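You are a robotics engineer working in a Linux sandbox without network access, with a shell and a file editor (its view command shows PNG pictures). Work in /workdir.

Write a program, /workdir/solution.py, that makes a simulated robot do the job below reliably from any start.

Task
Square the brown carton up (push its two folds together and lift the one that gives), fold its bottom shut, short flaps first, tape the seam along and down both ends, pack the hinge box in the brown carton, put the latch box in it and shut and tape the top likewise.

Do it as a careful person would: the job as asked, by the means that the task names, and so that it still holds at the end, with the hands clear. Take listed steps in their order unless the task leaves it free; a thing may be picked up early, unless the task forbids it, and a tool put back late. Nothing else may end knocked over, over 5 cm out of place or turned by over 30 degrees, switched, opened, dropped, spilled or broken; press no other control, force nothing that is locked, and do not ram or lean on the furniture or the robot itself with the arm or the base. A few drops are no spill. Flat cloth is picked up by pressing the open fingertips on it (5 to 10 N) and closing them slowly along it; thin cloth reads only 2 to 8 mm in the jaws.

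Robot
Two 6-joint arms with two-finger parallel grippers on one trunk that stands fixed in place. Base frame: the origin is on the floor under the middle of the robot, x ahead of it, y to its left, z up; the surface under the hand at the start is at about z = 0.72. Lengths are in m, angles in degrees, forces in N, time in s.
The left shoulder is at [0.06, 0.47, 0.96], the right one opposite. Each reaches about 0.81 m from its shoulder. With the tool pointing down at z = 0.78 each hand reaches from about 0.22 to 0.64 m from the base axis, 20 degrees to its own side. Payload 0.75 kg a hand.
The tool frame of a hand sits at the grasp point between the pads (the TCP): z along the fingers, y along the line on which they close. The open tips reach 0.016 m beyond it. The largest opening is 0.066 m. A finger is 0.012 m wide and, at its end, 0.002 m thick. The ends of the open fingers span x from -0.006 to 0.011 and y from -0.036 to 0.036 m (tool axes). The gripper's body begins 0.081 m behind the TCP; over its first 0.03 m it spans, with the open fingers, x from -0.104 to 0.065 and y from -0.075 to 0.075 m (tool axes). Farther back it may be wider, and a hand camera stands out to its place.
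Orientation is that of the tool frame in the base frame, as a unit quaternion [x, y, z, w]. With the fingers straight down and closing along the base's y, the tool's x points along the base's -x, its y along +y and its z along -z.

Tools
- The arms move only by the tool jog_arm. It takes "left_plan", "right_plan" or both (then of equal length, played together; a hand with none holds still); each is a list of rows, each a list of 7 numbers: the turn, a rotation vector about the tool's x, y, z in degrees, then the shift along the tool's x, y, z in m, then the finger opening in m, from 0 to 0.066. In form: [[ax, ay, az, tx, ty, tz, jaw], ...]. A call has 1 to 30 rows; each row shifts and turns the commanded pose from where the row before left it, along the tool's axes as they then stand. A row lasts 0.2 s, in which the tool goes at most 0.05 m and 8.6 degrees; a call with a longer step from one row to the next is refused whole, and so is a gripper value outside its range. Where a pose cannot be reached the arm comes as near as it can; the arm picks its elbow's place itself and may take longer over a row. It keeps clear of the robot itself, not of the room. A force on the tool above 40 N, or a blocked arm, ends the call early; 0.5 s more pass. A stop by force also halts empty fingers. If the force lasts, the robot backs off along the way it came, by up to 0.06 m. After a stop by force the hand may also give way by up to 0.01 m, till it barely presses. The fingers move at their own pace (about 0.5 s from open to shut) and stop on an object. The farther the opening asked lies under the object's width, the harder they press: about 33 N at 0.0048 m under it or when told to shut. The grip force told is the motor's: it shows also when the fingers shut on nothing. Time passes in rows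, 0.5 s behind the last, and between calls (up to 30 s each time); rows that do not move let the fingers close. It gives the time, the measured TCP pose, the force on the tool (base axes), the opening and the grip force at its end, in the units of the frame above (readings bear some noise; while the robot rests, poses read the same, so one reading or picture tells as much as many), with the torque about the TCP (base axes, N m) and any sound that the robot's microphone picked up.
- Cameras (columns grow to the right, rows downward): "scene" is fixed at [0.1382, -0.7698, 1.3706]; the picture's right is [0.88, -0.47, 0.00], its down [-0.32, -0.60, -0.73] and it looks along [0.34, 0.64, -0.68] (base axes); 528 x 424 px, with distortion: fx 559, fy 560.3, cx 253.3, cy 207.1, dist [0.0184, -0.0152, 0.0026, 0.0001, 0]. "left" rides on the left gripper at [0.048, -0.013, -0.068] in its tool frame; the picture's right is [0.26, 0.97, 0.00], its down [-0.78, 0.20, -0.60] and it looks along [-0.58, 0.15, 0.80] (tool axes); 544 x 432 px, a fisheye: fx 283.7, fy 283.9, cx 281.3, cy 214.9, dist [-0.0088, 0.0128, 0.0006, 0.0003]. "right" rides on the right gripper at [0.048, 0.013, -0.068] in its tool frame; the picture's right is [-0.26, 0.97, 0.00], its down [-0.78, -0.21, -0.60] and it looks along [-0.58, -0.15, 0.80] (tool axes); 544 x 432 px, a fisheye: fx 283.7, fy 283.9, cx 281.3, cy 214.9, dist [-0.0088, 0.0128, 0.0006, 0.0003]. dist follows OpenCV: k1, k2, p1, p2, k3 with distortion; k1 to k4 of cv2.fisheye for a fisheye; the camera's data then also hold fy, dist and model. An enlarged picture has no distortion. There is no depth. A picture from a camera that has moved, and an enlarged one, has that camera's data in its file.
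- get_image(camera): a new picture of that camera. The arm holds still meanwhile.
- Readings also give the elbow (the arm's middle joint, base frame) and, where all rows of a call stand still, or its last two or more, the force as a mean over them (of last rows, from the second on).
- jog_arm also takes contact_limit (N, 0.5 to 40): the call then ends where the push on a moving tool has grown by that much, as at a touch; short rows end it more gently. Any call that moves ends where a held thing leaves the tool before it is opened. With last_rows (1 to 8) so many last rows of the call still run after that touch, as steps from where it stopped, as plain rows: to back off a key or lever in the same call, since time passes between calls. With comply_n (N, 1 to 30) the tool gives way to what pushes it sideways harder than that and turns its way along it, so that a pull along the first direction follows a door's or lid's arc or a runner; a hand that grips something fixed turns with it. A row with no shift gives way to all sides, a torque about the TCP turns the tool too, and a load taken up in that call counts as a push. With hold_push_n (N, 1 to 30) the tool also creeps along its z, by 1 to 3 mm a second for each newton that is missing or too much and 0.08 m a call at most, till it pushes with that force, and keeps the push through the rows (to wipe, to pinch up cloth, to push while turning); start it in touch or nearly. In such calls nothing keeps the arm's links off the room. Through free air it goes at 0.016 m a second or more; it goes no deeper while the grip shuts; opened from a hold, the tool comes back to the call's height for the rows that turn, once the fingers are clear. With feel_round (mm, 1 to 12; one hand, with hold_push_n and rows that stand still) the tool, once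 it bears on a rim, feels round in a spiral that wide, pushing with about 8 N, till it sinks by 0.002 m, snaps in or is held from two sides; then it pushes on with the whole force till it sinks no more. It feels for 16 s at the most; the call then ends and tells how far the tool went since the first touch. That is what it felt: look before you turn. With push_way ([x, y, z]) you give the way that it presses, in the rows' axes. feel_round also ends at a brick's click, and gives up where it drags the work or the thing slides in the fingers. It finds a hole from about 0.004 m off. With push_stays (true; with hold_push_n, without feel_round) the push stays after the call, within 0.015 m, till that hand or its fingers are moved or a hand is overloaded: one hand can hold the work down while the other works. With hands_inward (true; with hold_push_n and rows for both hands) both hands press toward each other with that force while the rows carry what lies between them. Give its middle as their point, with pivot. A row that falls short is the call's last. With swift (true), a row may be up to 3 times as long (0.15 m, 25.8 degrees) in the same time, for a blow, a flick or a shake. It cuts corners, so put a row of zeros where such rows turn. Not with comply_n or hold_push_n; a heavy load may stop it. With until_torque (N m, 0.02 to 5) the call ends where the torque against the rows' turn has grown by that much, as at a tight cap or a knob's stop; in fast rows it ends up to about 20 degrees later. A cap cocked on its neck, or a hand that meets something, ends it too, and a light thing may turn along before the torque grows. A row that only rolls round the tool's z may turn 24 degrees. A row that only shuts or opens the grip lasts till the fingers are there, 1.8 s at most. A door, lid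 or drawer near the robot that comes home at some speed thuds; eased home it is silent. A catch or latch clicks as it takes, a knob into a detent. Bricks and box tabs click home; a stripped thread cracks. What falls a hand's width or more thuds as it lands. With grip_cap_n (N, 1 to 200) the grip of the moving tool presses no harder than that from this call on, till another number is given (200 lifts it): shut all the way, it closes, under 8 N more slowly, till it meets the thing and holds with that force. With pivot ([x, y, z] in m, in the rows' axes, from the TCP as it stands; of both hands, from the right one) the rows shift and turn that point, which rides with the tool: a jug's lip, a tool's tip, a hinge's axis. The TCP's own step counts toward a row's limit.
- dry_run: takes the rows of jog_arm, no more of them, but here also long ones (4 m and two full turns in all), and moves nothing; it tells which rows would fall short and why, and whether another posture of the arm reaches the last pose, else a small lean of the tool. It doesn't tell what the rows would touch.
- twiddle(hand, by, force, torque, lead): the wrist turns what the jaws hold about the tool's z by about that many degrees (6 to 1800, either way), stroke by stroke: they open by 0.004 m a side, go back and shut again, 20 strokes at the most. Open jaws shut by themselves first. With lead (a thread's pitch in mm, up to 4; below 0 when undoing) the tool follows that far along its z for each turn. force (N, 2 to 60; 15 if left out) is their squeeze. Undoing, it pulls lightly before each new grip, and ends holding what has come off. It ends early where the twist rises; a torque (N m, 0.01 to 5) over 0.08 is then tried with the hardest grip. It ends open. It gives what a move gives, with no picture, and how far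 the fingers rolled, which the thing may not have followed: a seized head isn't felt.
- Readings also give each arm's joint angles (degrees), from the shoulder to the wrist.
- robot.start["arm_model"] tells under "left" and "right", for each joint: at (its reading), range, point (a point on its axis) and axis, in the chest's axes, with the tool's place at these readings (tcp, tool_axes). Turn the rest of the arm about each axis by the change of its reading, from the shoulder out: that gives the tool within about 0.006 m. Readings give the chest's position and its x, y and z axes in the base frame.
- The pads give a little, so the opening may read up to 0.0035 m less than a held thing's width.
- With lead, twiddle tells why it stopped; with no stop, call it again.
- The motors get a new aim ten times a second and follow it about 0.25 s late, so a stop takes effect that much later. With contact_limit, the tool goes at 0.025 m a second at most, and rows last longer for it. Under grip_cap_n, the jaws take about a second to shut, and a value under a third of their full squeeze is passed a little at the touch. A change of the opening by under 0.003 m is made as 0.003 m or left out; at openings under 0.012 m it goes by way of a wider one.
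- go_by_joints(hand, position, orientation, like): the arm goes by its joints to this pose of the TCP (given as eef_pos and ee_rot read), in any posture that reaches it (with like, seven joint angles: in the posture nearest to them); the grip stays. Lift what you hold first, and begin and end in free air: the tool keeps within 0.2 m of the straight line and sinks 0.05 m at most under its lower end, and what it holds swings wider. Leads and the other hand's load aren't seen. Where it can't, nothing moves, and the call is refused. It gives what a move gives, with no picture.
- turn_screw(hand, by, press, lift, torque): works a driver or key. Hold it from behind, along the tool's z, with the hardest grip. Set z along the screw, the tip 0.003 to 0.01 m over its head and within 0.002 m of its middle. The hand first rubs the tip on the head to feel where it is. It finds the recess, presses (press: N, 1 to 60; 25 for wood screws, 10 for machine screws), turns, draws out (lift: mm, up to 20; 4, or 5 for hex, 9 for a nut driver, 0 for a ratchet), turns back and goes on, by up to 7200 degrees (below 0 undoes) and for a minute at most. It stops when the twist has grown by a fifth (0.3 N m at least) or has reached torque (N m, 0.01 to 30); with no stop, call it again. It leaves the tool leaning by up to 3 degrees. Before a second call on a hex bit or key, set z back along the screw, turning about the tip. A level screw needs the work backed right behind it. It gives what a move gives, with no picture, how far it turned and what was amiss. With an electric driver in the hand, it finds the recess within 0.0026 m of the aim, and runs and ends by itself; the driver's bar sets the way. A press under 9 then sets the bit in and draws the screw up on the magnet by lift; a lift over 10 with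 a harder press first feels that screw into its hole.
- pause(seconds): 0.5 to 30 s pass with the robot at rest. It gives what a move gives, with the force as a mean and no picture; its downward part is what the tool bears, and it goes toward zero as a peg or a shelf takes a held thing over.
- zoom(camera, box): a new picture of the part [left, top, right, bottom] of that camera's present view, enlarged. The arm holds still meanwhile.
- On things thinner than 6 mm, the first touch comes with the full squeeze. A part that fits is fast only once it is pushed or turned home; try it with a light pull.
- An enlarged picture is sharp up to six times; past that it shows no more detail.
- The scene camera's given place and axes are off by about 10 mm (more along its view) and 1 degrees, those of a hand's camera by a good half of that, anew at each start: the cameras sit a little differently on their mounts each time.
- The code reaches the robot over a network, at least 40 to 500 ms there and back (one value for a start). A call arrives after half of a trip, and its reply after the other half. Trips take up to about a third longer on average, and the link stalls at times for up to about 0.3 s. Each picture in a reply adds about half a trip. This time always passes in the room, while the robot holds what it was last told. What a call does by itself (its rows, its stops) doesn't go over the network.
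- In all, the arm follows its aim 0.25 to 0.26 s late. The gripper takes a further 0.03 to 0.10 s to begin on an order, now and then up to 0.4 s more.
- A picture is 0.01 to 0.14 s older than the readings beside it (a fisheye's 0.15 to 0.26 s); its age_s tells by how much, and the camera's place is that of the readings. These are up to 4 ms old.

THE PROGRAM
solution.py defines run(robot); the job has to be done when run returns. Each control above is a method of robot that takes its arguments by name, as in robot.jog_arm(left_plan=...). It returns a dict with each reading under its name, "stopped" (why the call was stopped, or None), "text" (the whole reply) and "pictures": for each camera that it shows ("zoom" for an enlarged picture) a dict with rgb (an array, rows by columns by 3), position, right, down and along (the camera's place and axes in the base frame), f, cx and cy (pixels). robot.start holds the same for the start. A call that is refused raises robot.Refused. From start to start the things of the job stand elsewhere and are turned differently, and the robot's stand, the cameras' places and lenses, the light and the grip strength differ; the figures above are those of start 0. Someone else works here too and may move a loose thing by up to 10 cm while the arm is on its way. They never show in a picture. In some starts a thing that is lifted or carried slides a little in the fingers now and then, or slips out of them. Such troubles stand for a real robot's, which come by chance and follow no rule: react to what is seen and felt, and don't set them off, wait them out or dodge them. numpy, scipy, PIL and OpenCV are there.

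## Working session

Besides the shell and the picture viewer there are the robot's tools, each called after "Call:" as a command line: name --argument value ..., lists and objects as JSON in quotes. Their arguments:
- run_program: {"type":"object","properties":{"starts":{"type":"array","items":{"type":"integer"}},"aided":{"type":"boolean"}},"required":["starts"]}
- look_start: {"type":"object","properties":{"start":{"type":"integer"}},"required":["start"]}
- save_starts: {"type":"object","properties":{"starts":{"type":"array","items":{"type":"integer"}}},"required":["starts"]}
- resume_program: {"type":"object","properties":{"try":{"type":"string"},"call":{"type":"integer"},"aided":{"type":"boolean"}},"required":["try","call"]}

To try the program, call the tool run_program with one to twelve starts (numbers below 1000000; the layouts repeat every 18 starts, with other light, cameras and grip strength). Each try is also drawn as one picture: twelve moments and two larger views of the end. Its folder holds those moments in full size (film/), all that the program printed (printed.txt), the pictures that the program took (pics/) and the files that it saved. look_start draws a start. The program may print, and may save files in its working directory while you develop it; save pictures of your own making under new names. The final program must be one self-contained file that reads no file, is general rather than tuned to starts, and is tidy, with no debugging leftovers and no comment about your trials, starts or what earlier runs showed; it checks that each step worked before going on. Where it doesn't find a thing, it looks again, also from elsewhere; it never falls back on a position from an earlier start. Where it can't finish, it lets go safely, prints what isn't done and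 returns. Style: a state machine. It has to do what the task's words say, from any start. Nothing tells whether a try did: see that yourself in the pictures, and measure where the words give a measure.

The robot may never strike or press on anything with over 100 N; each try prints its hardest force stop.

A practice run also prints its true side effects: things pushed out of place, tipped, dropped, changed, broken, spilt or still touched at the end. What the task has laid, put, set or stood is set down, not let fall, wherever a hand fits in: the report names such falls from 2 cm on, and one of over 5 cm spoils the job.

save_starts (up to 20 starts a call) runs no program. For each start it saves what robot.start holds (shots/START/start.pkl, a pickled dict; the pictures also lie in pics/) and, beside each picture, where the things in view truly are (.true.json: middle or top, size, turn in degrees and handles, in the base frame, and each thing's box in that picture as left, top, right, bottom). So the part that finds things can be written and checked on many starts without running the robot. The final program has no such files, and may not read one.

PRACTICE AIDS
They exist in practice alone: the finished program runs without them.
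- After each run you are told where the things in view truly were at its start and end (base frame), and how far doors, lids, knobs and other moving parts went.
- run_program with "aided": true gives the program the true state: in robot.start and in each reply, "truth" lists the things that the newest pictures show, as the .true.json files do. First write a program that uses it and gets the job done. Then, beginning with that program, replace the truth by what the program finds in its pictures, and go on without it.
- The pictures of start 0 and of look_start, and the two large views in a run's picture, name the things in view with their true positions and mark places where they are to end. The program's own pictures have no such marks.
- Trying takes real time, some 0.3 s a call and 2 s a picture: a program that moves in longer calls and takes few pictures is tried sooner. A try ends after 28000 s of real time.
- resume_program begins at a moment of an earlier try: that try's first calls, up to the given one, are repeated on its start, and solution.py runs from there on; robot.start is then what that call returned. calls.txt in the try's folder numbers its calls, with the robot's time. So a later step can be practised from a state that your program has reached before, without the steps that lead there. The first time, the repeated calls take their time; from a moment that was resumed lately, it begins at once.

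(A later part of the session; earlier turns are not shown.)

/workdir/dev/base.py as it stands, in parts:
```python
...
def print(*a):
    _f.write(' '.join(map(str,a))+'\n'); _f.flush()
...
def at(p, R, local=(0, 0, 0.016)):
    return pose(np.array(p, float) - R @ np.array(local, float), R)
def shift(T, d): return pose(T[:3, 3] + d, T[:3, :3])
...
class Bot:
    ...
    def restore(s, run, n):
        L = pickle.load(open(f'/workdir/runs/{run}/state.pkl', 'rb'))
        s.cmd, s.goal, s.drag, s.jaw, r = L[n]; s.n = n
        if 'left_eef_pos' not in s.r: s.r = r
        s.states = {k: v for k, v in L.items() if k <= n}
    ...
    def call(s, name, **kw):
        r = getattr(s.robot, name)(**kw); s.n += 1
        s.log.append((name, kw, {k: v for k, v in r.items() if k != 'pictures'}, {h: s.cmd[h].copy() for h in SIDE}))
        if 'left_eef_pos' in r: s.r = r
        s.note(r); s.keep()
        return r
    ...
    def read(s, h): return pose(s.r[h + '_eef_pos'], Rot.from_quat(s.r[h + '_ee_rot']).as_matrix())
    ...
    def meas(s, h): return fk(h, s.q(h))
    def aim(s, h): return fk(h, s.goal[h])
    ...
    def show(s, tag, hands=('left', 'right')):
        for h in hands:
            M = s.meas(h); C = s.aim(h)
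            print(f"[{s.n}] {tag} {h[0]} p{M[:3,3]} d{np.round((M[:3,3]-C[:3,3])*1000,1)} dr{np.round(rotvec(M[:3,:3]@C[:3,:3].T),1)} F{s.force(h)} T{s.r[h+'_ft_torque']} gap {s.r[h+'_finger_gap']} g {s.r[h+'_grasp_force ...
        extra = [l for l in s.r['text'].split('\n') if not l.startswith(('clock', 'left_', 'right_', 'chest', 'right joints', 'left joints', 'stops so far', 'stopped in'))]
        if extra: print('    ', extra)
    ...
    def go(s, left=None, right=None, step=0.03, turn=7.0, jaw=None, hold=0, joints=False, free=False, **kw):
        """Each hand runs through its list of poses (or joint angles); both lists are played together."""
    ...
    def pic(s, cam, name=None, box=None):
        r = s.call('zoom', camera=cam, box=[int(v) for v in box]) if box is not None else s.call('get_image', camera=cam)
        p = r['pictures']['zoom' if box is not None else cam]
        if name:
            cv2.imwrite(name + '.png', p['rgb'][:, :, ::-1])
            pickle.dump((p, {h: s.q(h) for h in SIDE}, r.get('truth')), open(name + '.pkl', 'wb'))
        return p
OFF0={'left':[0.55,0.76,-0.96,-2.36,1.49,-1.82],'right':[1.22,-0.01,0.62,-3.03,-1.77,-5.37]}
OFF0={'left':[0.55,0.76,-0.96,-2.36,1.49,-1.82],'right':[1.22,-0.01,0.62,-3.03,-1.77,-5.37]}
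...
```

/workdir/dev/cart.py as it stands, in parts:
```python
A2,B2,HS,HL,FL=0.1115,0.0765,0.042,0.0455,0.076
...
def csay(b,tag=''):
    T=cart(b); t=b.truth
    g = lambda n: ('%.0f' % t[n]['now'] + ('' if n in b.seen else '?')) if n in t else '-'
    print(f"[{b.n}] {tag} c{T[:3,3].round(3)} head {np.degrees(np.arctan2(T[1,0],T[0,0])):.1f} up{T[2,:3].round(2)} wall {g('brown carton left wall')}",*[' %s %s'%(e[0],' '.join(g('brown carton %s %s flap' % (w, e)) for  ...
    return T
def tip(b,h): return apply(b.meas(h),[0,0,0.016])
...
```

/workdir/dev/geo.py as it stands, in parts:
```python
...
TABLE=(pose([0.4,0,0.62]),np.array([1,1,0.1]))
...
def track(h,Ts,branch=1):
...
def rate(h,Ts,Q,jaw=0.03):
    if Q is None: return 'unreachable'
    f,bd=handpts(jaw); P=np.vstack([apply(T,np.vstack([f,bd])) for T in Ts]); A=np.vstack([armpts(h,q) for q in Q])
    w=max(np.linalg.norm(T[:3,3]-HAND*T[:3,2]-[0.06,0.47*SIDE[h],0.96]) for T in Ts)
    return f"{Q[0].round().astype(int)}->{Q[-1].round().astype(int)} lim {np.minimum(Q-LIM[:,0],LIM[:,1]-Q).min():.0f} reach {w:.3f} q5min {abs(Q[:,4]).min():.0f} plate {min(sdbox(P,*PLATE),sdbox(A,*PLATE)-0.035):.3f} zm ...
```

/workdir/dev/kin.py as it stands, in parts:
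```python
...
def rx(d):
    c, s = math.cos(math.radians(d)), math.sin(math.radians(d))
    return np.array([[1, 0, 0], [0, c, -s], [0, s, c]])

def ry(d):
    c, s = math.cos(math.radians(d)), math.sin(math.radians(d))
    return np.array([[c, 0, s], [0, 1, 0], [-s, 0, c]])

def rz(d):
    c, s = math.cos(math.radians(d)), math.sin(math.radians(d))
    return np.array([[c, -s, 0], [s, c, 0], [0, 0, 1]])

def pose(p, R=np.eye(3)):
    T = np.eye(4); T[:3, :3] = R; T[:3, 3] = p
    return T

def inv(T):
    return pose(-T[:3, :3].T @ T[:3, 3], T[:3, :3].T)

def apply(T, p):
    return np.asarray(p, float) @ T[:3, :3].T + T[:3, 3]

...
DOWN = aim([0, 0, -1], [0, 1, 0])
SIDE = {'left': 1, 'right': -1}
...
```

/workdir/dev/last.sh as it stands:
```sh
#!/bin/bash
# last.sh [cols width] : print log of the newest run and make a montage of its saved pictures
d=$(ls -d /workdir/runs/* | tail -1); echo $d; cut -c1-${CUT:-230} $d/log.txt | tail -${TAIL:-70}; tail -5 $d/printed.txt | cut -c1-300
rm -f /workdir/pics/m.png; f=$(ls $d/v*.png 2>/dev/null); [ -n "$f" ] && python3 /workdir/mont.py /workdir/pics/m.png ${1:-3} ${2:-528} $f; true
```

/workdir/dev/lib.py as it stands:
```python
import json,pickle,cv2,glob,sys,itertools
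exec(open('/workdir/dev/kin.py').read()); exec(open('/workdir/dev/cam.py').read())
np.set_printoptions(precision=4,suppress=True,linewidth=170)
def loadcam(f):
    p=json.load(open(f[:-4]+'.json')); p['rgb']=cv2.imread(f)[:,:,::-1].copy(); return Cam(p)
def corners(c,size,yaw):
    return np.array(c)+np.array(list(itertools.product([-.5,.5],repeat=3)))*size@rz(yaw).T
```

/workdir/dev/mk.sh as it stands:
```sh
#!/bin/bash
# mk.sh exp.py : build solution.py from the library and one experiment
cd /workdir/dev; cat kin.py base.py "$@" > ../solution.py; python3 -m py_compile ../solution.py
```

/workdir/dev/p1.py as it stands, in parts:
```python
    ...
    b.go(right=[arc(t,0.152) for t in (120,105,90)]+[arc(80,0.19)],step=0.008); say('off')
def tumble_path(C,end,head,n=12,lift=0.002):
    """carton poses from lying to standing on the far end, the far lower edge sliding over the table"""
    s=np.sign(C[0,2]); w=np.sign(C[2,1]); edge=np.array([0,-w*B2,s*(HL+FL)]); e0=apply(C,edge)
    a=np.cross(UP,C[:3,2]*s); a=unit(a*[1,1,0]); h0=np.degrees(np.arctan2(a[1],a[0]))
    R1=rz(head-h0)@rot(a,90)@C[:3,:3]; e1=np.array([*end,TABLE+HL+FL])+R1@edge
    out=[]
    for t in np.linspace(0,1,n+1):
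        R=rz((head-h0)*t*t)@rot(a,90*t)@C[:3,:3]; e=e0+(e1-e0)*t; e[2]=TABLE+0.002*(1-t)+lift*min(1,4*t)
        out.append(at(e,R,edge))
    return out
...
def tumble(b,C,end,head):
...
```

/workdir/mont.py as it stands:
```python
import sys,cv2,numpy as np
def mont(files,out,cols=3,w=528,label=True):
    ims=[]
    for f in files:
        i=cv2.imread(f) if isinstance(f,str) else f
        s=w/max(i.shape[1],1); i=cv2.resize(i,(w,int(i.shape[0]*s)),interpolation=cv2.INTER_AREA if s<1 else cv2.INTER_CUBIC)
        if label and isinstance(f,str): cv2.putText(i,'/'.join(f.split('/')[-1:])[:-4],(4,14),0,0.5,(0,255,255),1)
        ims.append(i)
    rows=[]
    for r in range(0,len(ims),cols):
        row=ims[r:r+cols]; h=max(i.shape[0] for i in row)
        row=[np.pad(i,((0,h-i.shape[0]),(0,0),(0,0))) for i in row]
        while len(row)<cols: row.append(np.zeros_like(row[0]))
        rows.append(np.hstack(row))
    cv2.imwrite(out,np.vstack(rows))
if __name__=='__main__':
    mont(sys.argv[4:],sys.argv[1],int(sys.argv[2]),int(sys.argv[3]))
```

View /workdir/pics/m.png

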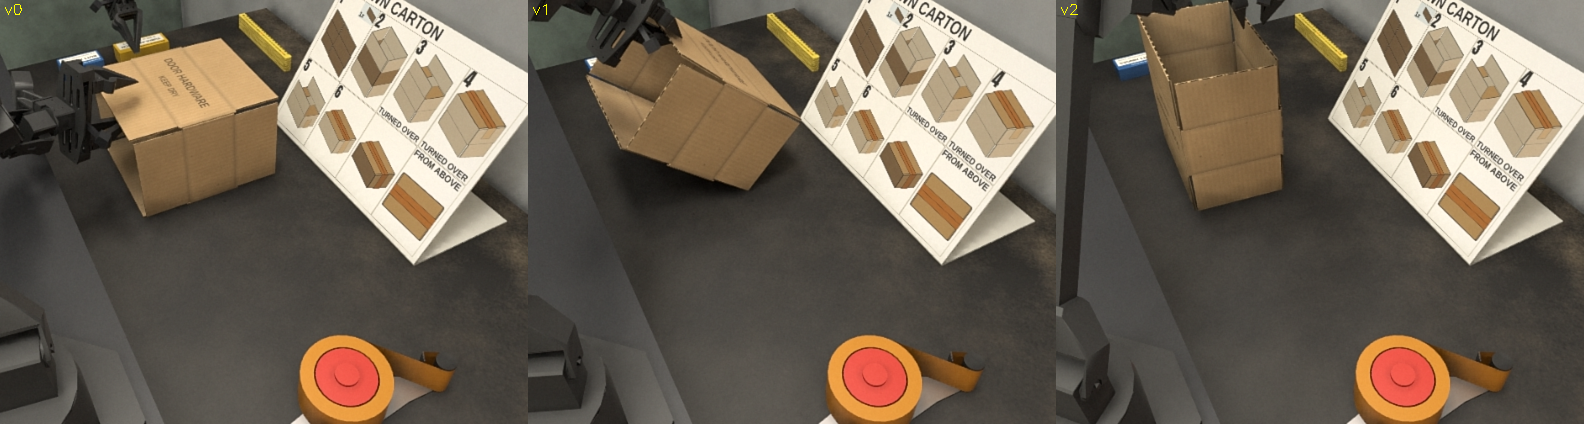

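```bash
cd /workdir/dev; python3 - <<'EOF'
s=open('p1.py').read()
s=s.replace("e=e0+(e1-e0)*t; e[2]=TABLE+0.002*(1-t)+lift*min(1,4*t)","e=e0+(e1-e0)*min(1,t/0.45); e[2]=TABLE+0.002*(1-t)+lift*min(1,4*t,4-4*t)")
s=s.replace("lift=0.002","lift=0.006")
s+='''
def mouth(C):
    """frame in the middle of the upper short hinges: x along the seam to the left, z up"""
    x=C[:3,0]*np.sign(C[1,0]); return pose(C[:3,3]+[0,0,HS],rz(np.degrees(np.arctan2(x[1],x[0]))))
def short_push(s,a,r,tau,gap=0.0):
    """hand pose (mouth frame) that holds the short flap on side s at angle a"""
    sa,ca=np.sin(np.radians(a)),np.cos(np.radians(a)); n=np.array([s*ca,0,sa])
    p=np.array([s*A2,0,0])+r*np.array([-s*sa,0,ca])+(0.00175+gap)*n
    R=ry(s*tau)@rz(90-90*s)@aim([0,0,-1],[0,1,0])
    d=R[:,0]@n
    return at(p-n*min(0.0085*d,-0.0085*d),R,[0.0025,0,0.016])
def shorts(b,M,top):
    tau=lambda a: np.interp(a,[0,90,135],[45,38,28]); r=lambda a: np.interp(a,[0,90,135],[0.05,0.042,0.036])
    P=lambda s,a,gap=0: M@short_push(s,a,r(a),tau(a),gap)
    both=lambda A,gap=0,**k: b.go(left=[P(1,a,gap) for a in A],right=[P(-1,a,gap) for a in A],**k)
    b.go(left=[shift(P(1,0,0.03),[0,0,0.07]),P(1,0,0.02)],right=[shift(P(-1,0,0.03),[0,0,0.07]),P(-1,0,0.02)],joints=True,jaw={'left':0,'right':0},free=True); b.show('pre')
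    a0=0
    for a in top:
        both(np.linspace(a0,a,2+int((a-a0)/15)),step=0.008); csay(b,'short %g'%a); a0=a
    b.pic('scene','v3'); b.pic('right','v4'); b.call('pause',seconds=2)
    both(np.linspace(a0,a0-55,5),step=0.01); csay(b,'back')
    b.go(left=shift(b.aim('left'),M[:3,:3]@[0.04,0,0.09]),right=shift(b.aim('right'),M[:3,:3]@[-0.04,0,0.09])); csay(b,'off')
'''
open('p1.py','w').write(s)
EOF
cat > x2.py <<'EOF'
from geo import *
exec(open('p1.py').read())
M=pose([0.36,-0.02,0.8835],rz(90))
tau=lambda a: np.interp(a,[0,90,135],[45,38,28]); r=lambda a: np.interp(a,[0,90,135],[0.05,0.042,0.036])
for h,s in SIDE.items():
    Ts=[M@short_push(s,a,r(a),tau(a)) for a in range(0,136,15)]
    print(rate(h,Ts,track(h,Ts,1),0)); print(Ts[0])
EOF
python3 x2.py
cat > x1.py <<'EOF'
def run(robot):
    b=Bot(robot,OFF0); b.restore('033_start0',40); b.pic('scene')
    tumble(b,csay(b,'lying'),(0.36,-0.02),90)
    b.go(right=shift(b.aim('right'),[0,-0.1,0.03]),left=shift(b.aim('left'),[0,0.03,0.15]))
    b.pic('scene'); shorts(b,mouth(csay(b,'standing')),(45,90,110,125,135)); b.pic('scene','v5'); csay(b)
EOF
./mk.sh cart.py p1.py x1.py
```

```text
[ 36  11 111  56  43  88]->[ 46  23  98  30  41 116] lim 47 reach 0.440 q5min 39 plate 0.157 zmin 0.861
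[[-0.     -1.     -0.      0.36  ]
 [-0.7071  0.     -0.7071  0.1123]
 [ 0.7071  0.     -0.7071  0.943 ]
 [ 0.      0.      0.      1.    ]]
[ 30   7 116  57  46  83]->[ 42  19 105  32  41 110] lim 51 reach 0.413 q5min 40 plate 0.157 zmin 0.861
[[ 0.      1.      0.      0.36  ]
 [ 0.7071 -0.      0.7071 -0.1523]
 [ 0.7071 -0.     -0.7071  0.943 ]
 [ 0.      0.      0.      1.    ]]
```

Call:
resume_program --try "033_start0" --call 40 --aided true

```text
start 0: the program ran to its end; ended at 134 s after 28 calls; force stops 0; side effects: none; picture: runs/036_start0/film.png
truly, at the start (base frame, m): brown carton middle [0.32, -0.135, 0.722], turned -90.0 degrees; hinge box middle [0.394, 0.201, 0.734], turned -170.0 degrees; brown carton inside top [0.28, -0.135, 0.798], turned -90.0 degrees; latch box middle [0.444, 0.1, 0.737], turned 175.0 degrees; brown carton left wall middle [0.32, -0.1, 0.728], turned to 2.0 degrees (shut 90.0, open 0.0); brown carton left top flap middle [0.4, -0.1, 0.728], turned to 0.0 degrees (shut 90.0, open 0.0); brown carton left bottom flap middle [0.24, -0.1, 0.728], turned to 0.0 degrees (shut 90.0, open 0.0); brown carton front top flap middle [0.404, -0.135, 0.722], turned to 0.0 degrees (shut 90.0, open 0.0); brown carton front bottom flap middle [0.236, -0.135, 0.722], turned to 0.0 degrees (shut 90.0, open 0.0); brown carton back wall middle [0.32, -0.285, 0.731], turned to 178.0 degrees (shut 90.0, open 0.0); brown carton back top flap middle [0.404, -0.285, 0.731], turned to 0.0 degrees (shut 90.0, open 0.0); brown carton back bottom flap middle [0.236, -0.285, 0.731], turned to 0.0 degrees (shut 90.0, open 0.0); brown carton right wall middle [0.32, -0.32, 0.724], turned to 2.0 degrees (shut 90.0, open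 0.0); brown carton right top flap middle [0.4, -0.32, 0.724], turned to -0.0 degrees (shut 90.0, open 0.0); brown carton right bottom flap middle [0.24, -0.32, 0.724], turned to -0.0 degrees (shut 90.0, open 0.0); leaflet middle [0.699, -0.21, 0.853], turned -90.0 degrees
truly, at the end (base frame, m): brown carton middle [0.278, -0.012, 0.841], turned -91.0 degrees; hinge box middle [0.33, 0.357, 0.734], turned -180.0 degrees; brown carton inside top [0.355, -0.014, 0.881], turned -91.0 degrees; latch box middle [0.468, 0.355, 0.737], turned -180.0 degrees; brown carton left bottom flap middle [0.355, 0.06, 0.898], turned to 67.3 degrees (shut 90.0, open 0.0); brown carton right bottom flap middle [0.354, -0.093, 0.898], turned to 67.6 degrees (shut 90.0, open 0.0); brown carton left wall middle [0.357, 0.095, 0.841], turned to 87.6 degrees (shut 90.0, open 0.0); brown carton right wall middle [0.353, -0.129, 0.841], turned to 87.6 degrees (shut 90.0, open 0.0); brown carton front bottom flap middle [0.277, -0.012, 0.925], turned to -1.5 degrees (shut 90.0, open 0.0); brown carton back bottom flap middle [0.437, -0.021, 0.925], turned to -8.1 degrees (shut 90.0, open 0.0); brown carton back wall middle [0.431, -0.021, 0.841], turned to 92.4 degrees (shut 90.0, open 0.0); brown carton left top flap middle [0.357, 0.095, 0.762], turned to 0.0 degrees (shut 90.0, open 0.0); brown carton right top flap middle [0.352, -0.129, 0.762], turned to -0.0 degrees (shut 90.0, open 0.0); brown carton front top flap middle [0.279, -0.012, 0.758], turned to 2.0 degrees (shut 90.0, open 0.0); brown carton back top flap middle [0.432, -0.021, 0.758], turned to -0.2 degrees (shut 90.0, open 0.0); leaflet middle [0.699, -0.21, 0.853], turned -90.0 degrees
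truly, parts that move: brown carton left wall turns from 90 (shut) to 0 (open) degrees: 2 at the start, 2 to 89.8 on the way, 87.6 at the end; brown carton left top flap turns from 90 (shut) to 0 (open) degrees: 0 at the start, 0 to 0 on the way, 0 at the end; brown carton left bottom flap turns from 90 (shut) to 0 (open) degrees: 0 at the start, 0 to 117.7 on the way, 67.3 at the end; brown carton front top flap turns from 90 (shut) to 0 (open) degrees: 0 at the start, 0 to 2.1 on the way, 2 at the end; brown carton front bottom flap turns from 90 (shut) to 0 (open) degrees: 0 at the start, -1.5 to 0.1 on the way, -1.5 at the end; brown carton back wall turns from 90 (shut) to 0 (open) degrees: 178 at the start, 90.2 to 178 on the way, 92.4 at the end; brown carton back top flap turns from 90 (shut) to 0 (open) degrees: 0 at the start, -0.2 to 0.9 on the way, -0.2 at the end; brown carton back bottom flap turns from 90 (shut) to 0 (open) degrees: 0 at the start, -28.9 to 0 on the way, -8.1 at the end
```

```bash
cd /workdir/dev; ./last.sh 3 528
```

```text
/workdir/runs/036_start0
[41] lying c[ 0.41  -0.029  0.799] head 88.7 up[0. 1. 0.] wall 90  b 0 -0 0 0  t 0 -0 - 0 FL [ 4. -1. -5.] FR [10.  6. -5.]  ['taken']
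[43] pre r p[ 0.2609 -0.0674  0.9575] d[ 0.9 -2.9 -3.2] dr[-0.5 -0.7 -0.3] F[ 0.  -5.4  3.3] T[-0.03, 0.08, -0.07] gap 0.0603 g 0.1 q[  87.   16.  124. -101.   65.   55.] 
[45] in c[ 0.41  -0.029  0.799] head 88.7 up[0. 1. 0.] wall 90  b 0 -0 0 0  t 0 -0 - 0 FL [ 3. -1. -4.] FR [-3. -8.  5.]  
[46] shut c[ 0.409 -0.029  0.8  ] head 88.5 up[ 0.    1.   -0.03] wall 90  b 0 -0 0 -8  t 0 -0 - 0 FL [ 2. -2. -3.] FR [-0.  1.  0.]  
[46] shut r p[ 0.314  -0.0423  0.8888] d[-0.4  0.9  1.4] dr[-0.4 -0.4  0.2] F[-0.4  1.1  0. ] T[-0.09, -0.36, -0.04] gap 0.0027 g 33.1 q[  78.   31.  117. -112.   62.   65.] 
[47] 0 c[ 0.317 -0.023  0.842] head 88.3 up[ 0.    0.94 -0.33] wall 88  b 0 -0 0 -8  t 0 -0 - 0 FL [ 5. -2. -4.] FR [ 3.  1. -7.]  
   want [ 0.3106 -0.0235  0.8447] [ 0.0019  0.924  -0.3825]
[48] 3 c[ 0.309 -0.021  0.866] head 88.9 up[ 0.    0.99 -0.17] wall 88  b 0 -0 -1 -29  t 0 -0 - 0 FL [ 5. -1. -3.] FR [ 1.  1. -8.]  
   want [ 0.2517 -0.0195  0.867 ] [ 0.0015  0.7073 -0.7069]
[50] 6 c[ 0.315 -0.019  0.86 ] head 89.3 up[ 0.    0.49 -0.87] wall 88  b 0 -0 -2 -6  t 0 -0 - 0 FL [ 3. -1. -3.] FR [-6. -9.  1.]  
   want [ 0.3077 -0.0202  0.868 ] [ 0.0008  0.3829 -0.9238]
[51] 9 c[ 0.356 -0.017  0.842] head 88.2 up[-0. -0. -1.] wall 88  b 0 -0 -2 -1  t 0 -0 - 1 FL [ 3. -1. -1.] FR [-12. -11.   3.]  
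   want [ 0.36   -0.02    0.8415] [ 0.      0.0002 -1.    ]
[52] open c[ 0.356 -0.017  0.841] head 88.3 up[-0.  0. -1.] wall 88  b 0 -0 -2 -8  t 0 -0 - 1 FL [ 3. -1. -2.] FR [1. 0. 4.]  
[54] out c[ 0.356 -0.016  0.841] head 88.2 up[-0. -0. -1.] wall 88  b 0 -0 -2 -8  t 0 -0 1 1 FL [ 3. -1. -3.] FR [ 1.  2. -6.]  
[56] standing c[ 0.356 -0.016  0.841] head 88.2 up[-0. -0. -1.] wall 88  b 0 -0 -2 -8  t 0 -0 1 1 FL [ 1. -2. -6.] FR [13.  7.  1.]  
[57] pre l p[0.3591 0.1342 0.9426] d[-1.6 -1.6 -0.2] dr[ 0.4 -0.2  0.2] F[1.5 0.4 4.4] T[0.05, 0.16, -0.23] gap 0.0 g 25.7 q[ 33.   9. 113.  56.  46.  85.] 
[57] pre r p[ 0.3468 -0.169   0.9421] d[-4.5 -0.2 -0.8] dr[0.1 0.  0.1] F[ 0.9 -0.8  3.9] T[0.0, 0.14, 0.21] gap 0.0 g 23.1 q[ 29.   4. 121.  59.  45.  81.] 
[58] short 45 c[ 0.356 -0.017  0.841] head 88.2 up[-0. -0. -1.] wall 88  b 42 42 -2 -8  t 0 -0 1 1 FL [-7.  9.  4.] FR [ -6. -10.   3.]  
[59] short 90 c[ 0.356 -0.017  0.841] head 88.1 up[-0. -0. -1.] wall 88  b 76 80 -2 -8  t 0 -0 2 0 FL [-6.  6.  7.] FR [-6. -6.  8.]  
[60] short 110 c[ 0.355 -0.017  0.841] head 88.1 up[-0. -0. -1.] wall 88  b 93 94 -2 -8  t 0 -0 2 -0 FL [-7.  4.  6.] FR [-5. -3.  5.]  
[61] short 125 c[ 0.354 -0.017  0.841] head 88.1 up[-0. -0. -1.] wall 88  b 109 108 -2 -8  t 0 -0 2 -0 FL [-7.  6.  4.] FR [-7. -5.  4.]  
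[62] short 135 c[ 0.354 -0.017  0.841] head 88.1 up[-0. -0. -1.] wall 88  b 118 118 -2 -8  t 0 -0 2 -0 FL [-7.  6.  5.] FR [-7. -3.  4.]  
[66] back c[ 0.355 -0.017  0.841] head 88.1 up[-0. -0. -1.] wall 88  b 78 79 -2 -8  t 0 -0 2 -0 FL [ 8. -9. -4.] FR [ 9.  6. -3.]  
[67] off c[ 0.355 -0.017  0.841] head 88.1 up[-0. -0. -1.] wall 88  b 67 68 -2 -8  t 0 -0 2 -0 FL [ 1. -2. -6.] FR [ 0.  2. -6.]  
[68]  c[ 0.355 -0.017  0.841] head 88.1 up[-0. -0. -1.] wall 88  b 67 68 -2 -8  t 0 -0 2 -0 FL [ 1. -2. -6.] FR [ 0.  2. -6.]  
```

View /workdir/pics/m.png

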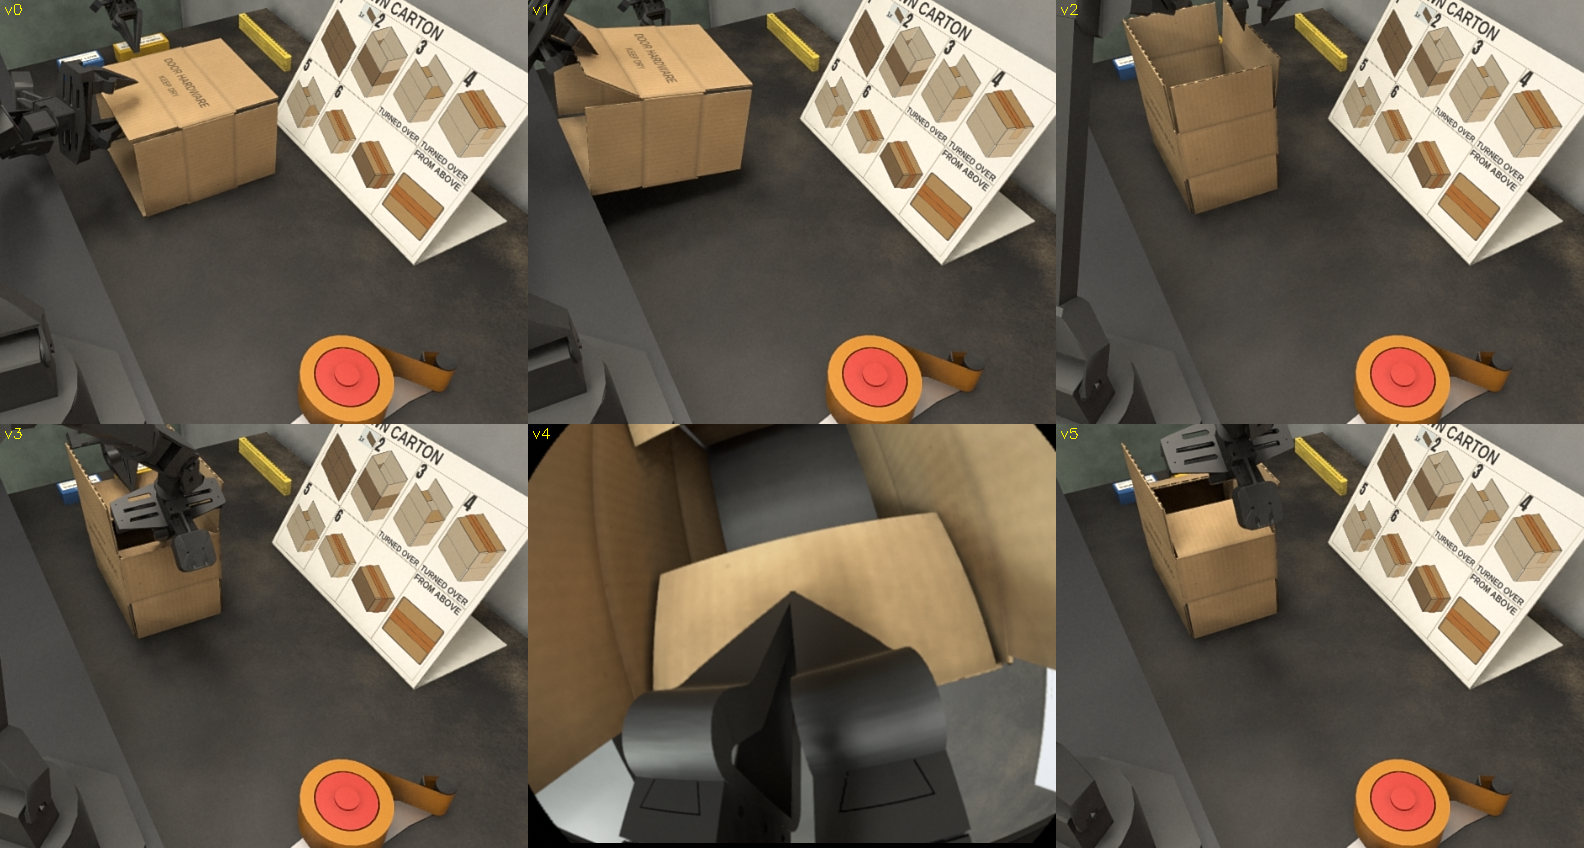

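```bash
cd /workdir/dev; cat >> p1.py <<'EOF'
def long_push(s,w,a,r,gap=0.0):
    """hand on side s holds the long flap on side w at angle a"""
    sa,ca=np.sin(np.radians(a)),np.cos(np.radians(a)); n=np.array([0,w*ca,sa])
    p=np.array([s*0.012,w*B2,HL-HS])+r*np.array([0,-w*sa,ca])+(0.00175+gap)*n
    R=rx(-w*np.interp(a,[0,90],[24,8]))@ry(s*42)@rz(90-90*s)@DOWN@np.eye(3)
    R=rx(-w*np.interp(a,[0,90],[24,8]))@ry(s*42)@rz(90-90*s)@aim([0,0,-1],[0,1,0])
    return at(p+n*(0.0085*abs(R[:,0]@n)+0.002*abs(R[:,1]@n)),R,[0.0025,0,0.016])
def longs(b,M,top):
    r=lambda a: np.interp(a,[0,90],[0.058,0.052])
    P=lambda s,a,gap=0: M@long_push(s,s,a,r(a),gap)
    both=lambda A,gap=0,**k: b.go(left=[P(1,a,gap) for a in A],right=[P(-1,a,gap) for a in A],**k)
    up=lambda s: shift(P(s,-12,0.01),M[:3,:3]@[s*0.04,0,0.06])
    b.go(left=[up(1),P(1,-12,0.01)],right=[up(-1),P(-1,-12,0.01)],jaw={'left':0,'right':0},free=True); b.show('pre')
    a0=-12
    for a in top:
        both(np.linspace(a0,a,2+int((a-a0)/15)),step=0.008); csay(b,'long %g'%a); a0=a
        print('     ',*[((apply(inv(M),tip(b,h))-apply(inv(M)@b.aim(h),[0,0,0.016]))*1000).round(1) for h in SIDE])
        if b.r['stopped']: break
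    b.pic('scene','v3'); b.pic('right','v4'); b.call('pause',seconds=2)
    both(np.linspace(a0,25,5),step=0.01); csay(b,'back')
    b.go(left=shift(b.aim('left'),M[:3,:3]@[0.06,0,0.05]),right=shift(b.aim('right'),M[:3,:3]@[-0.06,0,0.05])); csay(b,'off')
EOF
cat > x2.py <<'EOF'
from geo import *
exec(open('p1.py').read())
M=pose([0.36,-0.02,0.8835],rz(90))
for h,s in SIDE.items():
    Ts=[M@long_push(s,s,a,0.055) for a in range(-15,106,15)]
    print(rate(h,Ts,track(h,Ts,1),0)); print(Ts[1])
EOF
python3 x2.py
cat > x1.py <<'EOF'
def run(robot):
    b=Bot(robot,OFF0); b.restore('036_start0',68); b.pic('scene')
    longs(b,mouth(csay(b,'standing')),(10,20,30,45,60,75,90,100)); b.pic('scene','v5'); csay(b)
EOF
./mk.sh cart.py p1.py x1.py
```

```text
[ 67   9 113  -6  10 153]->[ 52  24 102  52  25  97] lim 22 reach 0.429 q5min 10 plate 0.125 zmin 0.874
[[-0.2722 -0.9135  0.3023  0.2735]
 [-0.7431  0.     -0.6691  0.0046]
 [ 0.6113 -0.4067 -0.6789  0.9513]
 [ 0.      0.      0.      1.    ]]
[ 32  43  57  48  77 121]->[ 40  28  93  53  46 100] lim 27 reach 0.558 q5min 46 plate 0.183 zmin 0.874
[[ 0.2722  0.9135 -0.3023  0.4465]
 [ 0.7431 -0.      0.6691 -0.0446]
 [ 0.6113 -0.4067 -0.6789  0.9513]
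 [ 0.      0.      0.      1.    ]]
```

Call:
resume_program --try "036_start0" --call 68 --aided true

```text
start 0: the program ran to its end; ended at 151 s after 13 calls; force stops 1, the hardest at 40 N; side effects: none; picture: runs/037_start0/film.png
truly, at the start (base frame, m): brown carton middle [0.32, -0.135, 0.722], turned -90.0 degrees; hinge box middle [0.394, 0.201, 0.734], turned -170.0 degrees; brown carton inside top [0.28, -0.135, 0.798], turned -90.0 degrees; latch box middle [0.444, 0.1, 0.737], turned 175.0 degrees; brown carton left wall middle [0.32, -0.1, 0.728], turned to 2.0 degrees (shut 90.0, open 0.0); brown carton left top flap middle [0.4, -0.1, 0.728], turned to 0.0 degrees (shut 90.0, open 0.0); brown carton left bottom flap middle [0.24, -0.1, 0.728], turned to 0.0 degrees (shut 90.0, open 0.0); brown carton front top flap middle [0.404, -0.135, 0.722], turned to 0.0 degrees (shut 90.0, open 0.0); brown carton front bottom flap middle [0.236, -0.135, 0.722], turned to 0.0 degrees (shut 90.0, open 0.0); brown carton back wall middle [0.32, -0.285, 0.731], turned to 178.0 degrees (shut 90.0, open 0.0); brown carton back top flap middle [0.404, -0.285, 0.731], turned to 0.0 degrees (shut 90.0, open 0.0); brown carton back bottom flap middle [0.236, -0.285, 0.731], turned to 0.0 degrees (shut 90.0, open 0.0); brown carton right wall middle [0.32, -0.32, 0.724], turned to 2.0 degrees (shut 90.0, open 0.0); brown carton right top flap middle [0.4, -0.32, 0.724], turned to -0.0 degrees (shut 90.0, open 0.0); brown carton right bottom flap middle [0.24, -0.32, 0.724], turned to -0.0 degrees (shut 90.0, open 0.0); leaflet middle [0.699, -0.21, 0.853], turned -90.0 degrees
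truly, at the end (base frame, m): brown carton middle [0.295, 0.041, 0.841], turned -133.0 degrees; hinge box middle [0.33, 0.357, 0.734], turned -180.0 degrees; brown carton inside top [0.351, -0.011, 0.881], turned -133.0 degrees; latch box middle [0.468, 0.355, 0.737], turned -180.0 degrees; brown carton back bottom flap middle [0.403, -0.068, 0.925], turned to 1.1 degrees (shut 90.0, open 0.0); brown carton front bottom flap middle [0.296, 0.04, 0.925], turned to 1.1 degrees (shut 90.0, open 0.0); brown carton right bottom flap middle [0.298, -0.071, 0.898], turned to 67.1 degrees (shut 90.0, open 0.0); brown carton left bottom flap middle [0.401, 0.044, 0.898], turned to 66.9 degrees (shut 90.0, open 0.0); brown carton back wall middle [0.403, -0.068, 0.841], turned to 92.4 degrees (shut 90.0, open 0.0); brown carton right wall middle [0.273, -0.095, 0.841], turned to 87.6 degrees (shut 90.0, open 0.0); brown carton left wall middle [0.426, 0.068, 0.841], turned to 87.6 degrees (shut 90.0, open 0.0); brown carton back top flap middle [0.403, -0.068, 0.758], turned to 0.2 degrees (shut 90.0, open 0.0); brown carton front top flap middle [0.296, 0.04, 0.758], turned to 1.4 degrees (shut 90.0, open 0.0); brown carton right top flap middle [0.273, -0.095, 0.762], turned to 0.0 degrees (shut 90.0, open 0.0); brown carton left top flap middle [0.426, 0.068, 0.762], turned to -0.0 degrees (shut 90.0, open 0.0); leaflet middle [0.699, -0.21, 0.853], turned -90.0 degrees
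truly, parts that move: brown carton left wall turns from 90 (shut) to 0 (open) degrees: 2 at the start, 2 to 90.8 on the way, 87.6 at the end; brown carton left top flap turns from 90 (shut) to 0 (open) degrees: 0 at the start, 0 to 0 on the way, -0 at the end; brown carton left bottom flap turns from 90 (shut) to 0 (open) degrees: 0 at the start, 0 to 117.7 on the way, 66.9 at the end; brown carton front top flap turns from 90 (shut) to 0 (open) degrees: 0 at the start, -1.1 to 2 on the way, 1.4 at the end; brown carton front bottom flap turns from 90 (shut) to 0 (open) degrees: 0 at the start, -1.5 to 7.3 on the way, 1.1 at the end; brown carton back wall turns from 90 (shut) to 0 (open) degrees: 178 at the start, 89.2 to 178 on the way, 92.4 at the end; brown carton back top flap turns from 90 (shut) to 0 (open) degrees: 0 at the start, -1.2 to 1.4 on the way, 0.2 at the end; brown carton back bottom flap turns from 90 (shut) to 0 (open) degrees: 0 at the start, -28.9 to 7.3 on the way, 1.1 at the end
```

```bash
cd /workdir/dev; ./last.sh 3 528
```

```text
/workdir/runs/037_start0
[69] standing c[ 0.355 -0.017  0.841] head 88.1 up[-0. -0. -1.] wall 88  b 67 68 -2 -8  t 0 -0 2 -0 FL [ 0. -1. -7.] FR [ 0.  2. -8.]  ['taken']
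[70] pre l p[0.248  0.0137 0.9476] d[-0.2  2.4 -2.2] dr[ 0.3 -0.5  0.4] F[-3.   9.1  0.7] T[0.26, 0.14, 0.04] gap 0.0 g 25.3 q[ 68.   7. 116.  -6.   9. 153.] 
[70] pre r p[ 0.4605 -0.0446  0.9467] d[-0.5  0.2 -3.1] dr[-0.1  0.5  0.3] F[-13.4  -9.6   0.6] T[-0.16, 0.14, 0.2] gap 0.0 g 23.7 q[ 32.  43.  58.  49.  76. 122.] 
[71] long 10 c[ 0.354 -0.019  0.841] head 81.5 up[-0.  0. -1.] wall 91  b 67 68 5 4  t 0 -0 1 0 FL [-10.  10.   0.] FR [18.  7. -1.]  
      [ 0.   4.  -0.7] [-4.  -5.4 -0.4]
[72] long 20 c[ 0.356 -0.022  0.841] head 80.2 up[-0.  0. -1.] wall 90  b 67 68 7 7  t 0 -0 1 0 FL [-15.  16.   4.] FR [22.  4. -0.]  
      [-1.5  7.8  1.2] [ -8.8 -13.4   1.9]
[73] long 30 c[ 0.359 -0.026  0.841] head 78.1 up[-0. -0. -1.] wall 90  b 67 68 7 7  t 0 -0 1 0 FL [-21.  20.   7.] FR [26.  0.  3.]  
      [-4.2 12.9  4.7] [-15.5 -24.3   6. ]
[74] long 45 c[ 0.363 -0.032  0.841] head 74.8 up[-0.  0. -1.] wall 90  b 68 68 7 7  t 0 -0 0 1 FL [-26.  24.  13.] FR [31. -4.  7.]  
      [-7.9 18.2 12.5] [-25.2 -39.7  14.7]
[75] long 60 c[ 0.366 -0.037  0.841] head 72.2 up[-0.  0. -1.] wall 90  b 68 68 6 6  t 0 -0 -1 1 FL [ 5. -5.  1.] FR [-9. -8. -2.] stopped in row 3 (left hand): the force on the tool passed i 
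      [ 0. -0.  0.] [ 0.  0. -0.]
[79] back c[ 0.356 -0.021  0.843] head 73.9 up[-0.   -0.01 -1.  ] wall 90  b 68 68 7 7  t 0 -0 1 -1 FL [ 2. -9. -4.] FR [ -3. -10.   2.]  
[80] off c[ 0.349 -0.014  0.841] head 46.1 up[-0. -0. -1.] wall 88  b 67 67 1 1  t -0 0 1 0 FL [  6. -10.  -2.] FR [12.  7. -0.]  
[81]  c[ 0.349 -0.014  0.841] head 46.1 up[-0. -0. -1.] wall 88  b 67 67 1 1  t -0 0 1 0 FL [  6. -10.  -2.] FR [12.  7. -0.]  
```

View /workdir/pics/m.png

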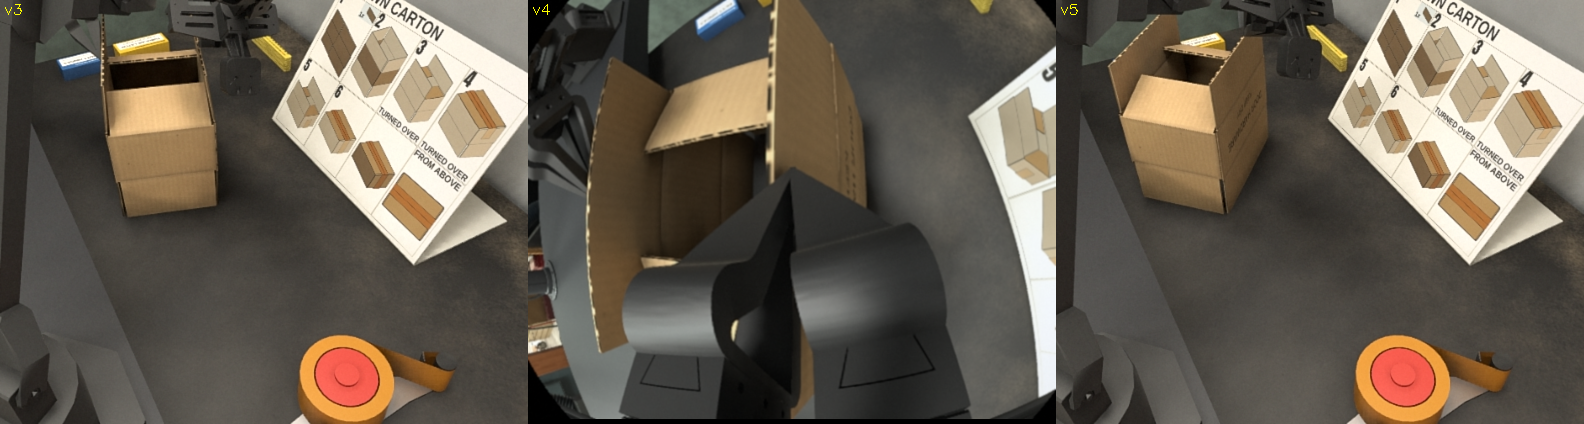

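```bash
cd /workdir/dev; cat > x1.py <<'EOF'
def run(robot):
    b=Bot(robot,OFF0); b.restore('036_start0',68); b.pic('scene')
    M=mouth(csay(b,'standing')); print(b.truth['brown carton left bottom flap'],b.truth['brown carton right bottom flap'])
    tau=lambda a: np.interp(a,[0,90,135,170],[45,38,25,15]); r=lambda a: np.interp(a,[0,90,135],[0.05,0.045,0.042])
    P=lambda s,a,gap=0: M@short_push(s,a,r(a),tau(a),gap)
    both=lambda A,gap=0,**k: b.go(left=[P(1,a,gap) for a in A],right=[P(-1,a,gap) for a in A],**k)
    both([50],step=0.02); a0=50
    for a in (90,120,135,145,155,165):
        both(np.linspace(a0,a,2+int((a-a0)/15)),step=0.008); csay(b,'short %g'%a); a0=a
        print('     ',*[(apply(inv(M)@T,[-0.006,0,0.016])*1000).round(1) for h in SIDE for T in (b.meas(h),b.aim(h))])
        if b.r['stopped']: break
    b.pic('scene','v3'); b.pic('right','v4'); b.call('pause',seconds=2)
    both(np.linspace(a0-15,80,5),step=0.01); csay(b,'back')
    b.go(left=shift(b.aim('left'),M[:3,:3]@[0.04,0,0.09]),right=shift(b.aim('right'),M[:3,:3]@[-0.04,0,0.09])); csay(b,'off')
    b.call('pause',seconds=10); b.pic('scene','v5'); csay(b)
EOF
./mk.sh cart.py p1.py x1.py
```

```text
(no output)
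```

Call:
resume_program --try "036_start0" --call 68 --aided true

```text
start 0: the program ran to its end; ended at 163 s after 15 calls; force stops 0; side effects: none; picture: runs/038_start0/film.png
truly, at the start (base frame, m): brown carton middle [0.32, -0.135, 0.722], turned -90.0 degrees; hinge box middle [0.394, 0.201, 0.734], turned -170.0 degrees; brown carton inside top [0.28, -0.135, 0.798], turned -90.0 degrees; latch box middle [0.444, 0.1, 0.737], turned 175.0 degrees; brown carton left wall middle [0.32, -0.1, 0.728], turned to 2.0 degrees (shut 90.0, open 0.0); brown carton left top flap middle [0.4, -0.1, 0.728], turned to 0.0 degrees (shut 90.0, open 0.0); brown carton left bottom flap middle [0.24, -0.1, 0.728], turned to 0.0 degrees (shut 90.0, open 0.0); brown carton front top flap middle [0.404, -0.135, 0.722], turned to 0.0 degrees (shut 90.0, open 0.0); brown carton front bottom flap middle [0.236, -0.135, 0.722], turned to 0.0 degrees (shut 90.0, open 0.0); brown carton back wall middle [0.32, -0.285, 0.731], turned to 178.0 degrees (shut 90.0, open 0.0); brown carton back top flap middle [0.404, -0.285, 0.731], turned to 0.0 degrees (shut 90.0, open 0.0); brown carton back bottom flap middle [0.236, -0.285, 0.731], turned to 0.0 degrees (shut 90.0, open 0.0); brown carton right wall middle [0.32, -0.32, 0.724], turned to 2.0 degrees (shut 90.0, open 0.0); brown carton right top flap middle [0.4, -0.32, 0.724], turned to -0.0 degrees (shut 90.0, open 0.0); brown carton right bottom flap middle [0.24, -0.32, 0.724], turned to -0.0 degrees (shut 90.0, open 0.0); leaflet middle [0.699, -0.21, 0.853], turned -90.0 degrees
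truly, at the end (base frame, m): brown carton middle [0.278, -0.009, 0.841], turned -92.0 degrees; hinge box middle [0.33, 0.357, 0.734], turned -180.0 degrees; brown carton inside top [0.355, -0.012, 0.881], turned -92.0 degrees; latch box middle [0.468, 0.355, 0.737], turned -180.0 degrees; brown carton left bottom flap middle [0.356, 0.058, 0.887], turned to 84.4 degrees (shut 90.0, open 0.0); brown carton right bottom flap middle [0.353, -0.089, 0.887], turned to 84.4 degrees (shut 90.0, open 0.0); brown carton front bottom flap middle [0.277, -0.009, 0.925], turned to -1.5 degrees (shut 90.0, open 0.0); brown carton right wall middle [0.35, -0.127, 0.841], turned to 87.4 degrees (shut 90.0, open 0.0); brown carton left wall middle [0.359, 0.096, 0.841], turned to 87.4 degrees (shut 90.0, open 0.0); brown carton back bottom flap middle [0.437, -0.022, 0.925], turned to -8.1 degrees (shut 90.0, open 0.0); brown carton back wall middle [0.431, -0.022, 0.841], turned to 92.6 degrees (shut 90.0, open 0.0); brown carton right top flap middle [0.35, -0.127, 0.762], turned to -0.0 degrees (shut 90.0, open 0.0); brown carton left top flap middle [0.359, 0.096, 0.762], turned to 0.0 degrees (shut 90.0, open 0.0); brown carton front top flap middle [0.279, -0.009, 0.758], turned to 1.7 degrees (shut 90.0, open 0.0); brown carton back top flap middle [0.431, -0.022, 0.758], turned to -0.1 degrees (shut 90.0, open 0.0); leaflet middle [0.699, -0.21, 0.853], turned -90.0 degrees
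truly, parts that move: brown carton left wall turns from 90 (shut) to 0 (open) degrees: 2 at the start, 2 to 87.6 on the way, 87.4 at the end; brown carton left top flap turns from 90 (shut) to 0 (open) degrees: 0 at the start, 0 to 0 on the way, 0 at the end; brown carton left bottom flap turns from 90 (shut) to 0 (open) degrees: 0 at the start, 0 to 143 on the way, 84.4 at the end; brown carton front top flap turns from 90 (shut) to 0 (open) degrees: 0 at the start, -0.1 to 2 on the way, 1.7 at the end; brown carton front bottom flap turns from 90 (shut) to 0 (open) degrees: 0 at the start, -2.4 to 0 on the way, -1.5 at the end; brown carton back wall turns from 90 (shut) to 0 (open) degrees: 178 at the start, 92.4 to 178 on the way, 92.6 at the end; brown carton back top flap turns from 90 (shut) to 0 (open) degrees: 0 at the start, -0.2 to 1.8 on the way, -0.1 at the end; brown carton back bottom flap turns from 90 (shut) to 0 (open) degrees: 0 at the start, -8.1 to 0 on the way, -8.1 at the end
```

```bash
cd /workdir/dev; CUT=420 ./last.sh 3 528
```

```text
/workdir/runs/038_start0
[69] standing c[ 0.355 -0.017  0.841] head 88.1 up[-0. -0. -1.] wall 88  b 67 68 -2 -8  t 0 -0 2 -0 FL [ 0. -1. -7.] FR [ 0.  2. -8.]  ['taken']
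{'name': 'brown carton left bottom flap', 'centre': [0.355, 0.06, 0.898], 'handles': [[0.377, 0.031, 0.909]], 'moves': 'turns', 'axis': [1.0, -0.06, 0.0], 'pivot': [0.357, 0.095, 0.883], 'now': 67.3, 'shut_open': [90.0, 0.0]} {'name': 'brown carton right bottom flap', 'centre': [0.354, -0.093, 0.898], 'handles': [[0.332, -0.064, 0.909]], 'moves': 'turns', 'axis': [-1.0, 0.06, 0.0], 'pivot': [0.352, -0.129, 0.883], 'n
[71] short 90 c[ 0.356 -0.016  0.841] head 88.2 up[-0. -0. -1.] wall 87  b 84 86 -2 -8  t 0 -0 1 1 FL [-7.  8.  3.] FR [-8. -8.  4.]  
      [74.8 -1.1  3.5] [73.2 -0.   1.8] [-73.7  -1.1   2.4] [-73.2  -0.    1.8]
[72] short 120 c[ 0.357 -0.016  0.841] head 87.8 up[-0. -0. -1.] wall 87  b 99 99 -2 -8  t 0 -0 -0 2 FL [-7.  9.  8.] FR [ -7. -13.  11.]  
      [75.1 -2.8 -7.7] [ 77.1  -0.  -17.8] [-75.1  -3.4  -6.6] [-77.1  -0.  -17.8]
[73] short 135 c[ 0.356 -0.014  0.841] head 87.0 up[-0. -0. -1.] wall 87  b 120 124 -2 -8  t 0 -0 1 1 FL [-8.  7.  2.] FR [-6. -4.  3.]  
      [ 80.6  -0.5 -22.2] [ 82.6  -0.  -26.4] [-79.6  -1.3 -22.3] [-82.6  -0.  -26.4]
[74] short 145 c[ 0.356 -0.014  0.841] head 87.1 up[-0. -0. -1.] wall 87  b 129 134 -2 -8  t 0 -0 1 1 FL [-7.  6.  3.] FR [-7. -3.  2.]  
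      [ 83.9  -0.2 -27.3] [ 87.1  -0.  -31.9] [-83.9  -1.  -28. ] [-87.1  -0.  -31.9]
[75] short 155 c[ 0.356 -0.014  0.841] head 87.1 up[-0. -0. -1.] wall 87  b 139 140 -2 -8  t 0 -0 1 1 FL [-7.  6.  3.] FR [-5. -3.  5.]  
      [ 89.2  -0.4 -32.6] [ 92.5  -0.  -36.6] [-87.2  -1.  -30.6] [-92.5  -0.  -36.6]
[76] short 165 c[ 0.355 -0.015  0.841] head 86.9 up[-0. -0. -1.] wall 87  b 143 142 -2 -8  t 0 -0 2 -0 FL [-5.  1.  4.] FR [-2.  4.  8.]  
      [ 91.5   1.  -34. ] [ 98.9  -0.  -40.3] [-88.5   0.1 -31.4] [-98.9  -0.  -40.3]
[80] back c[ 0.355 -0.016  0.841] head 86.9 up[-0. -0. -1.] wall 87  b 84 84 -2 -8  t 0 -0 2 -0 FL [ 9. -9. -3.] FR [ 9.  8. -4.]  
[81] off c[ 0.355 -0.016  0.841] head 86.9 up[-0. -0. -1.] wall 87  b 84 84 -2 -8  t 0 -0 2 -0 FL [ 0. -2. -7.] FR [ 1.  2. -6.]  
[83]  c[ 0.355 -0.016  0.841] head 86.9 up[-0. -0. -1.] wall 87  b 84 84 -2 -8  t 0 -0 2 -0 FL [ 4. -4. -4.] FR [ 4.  2. -3.]  
```

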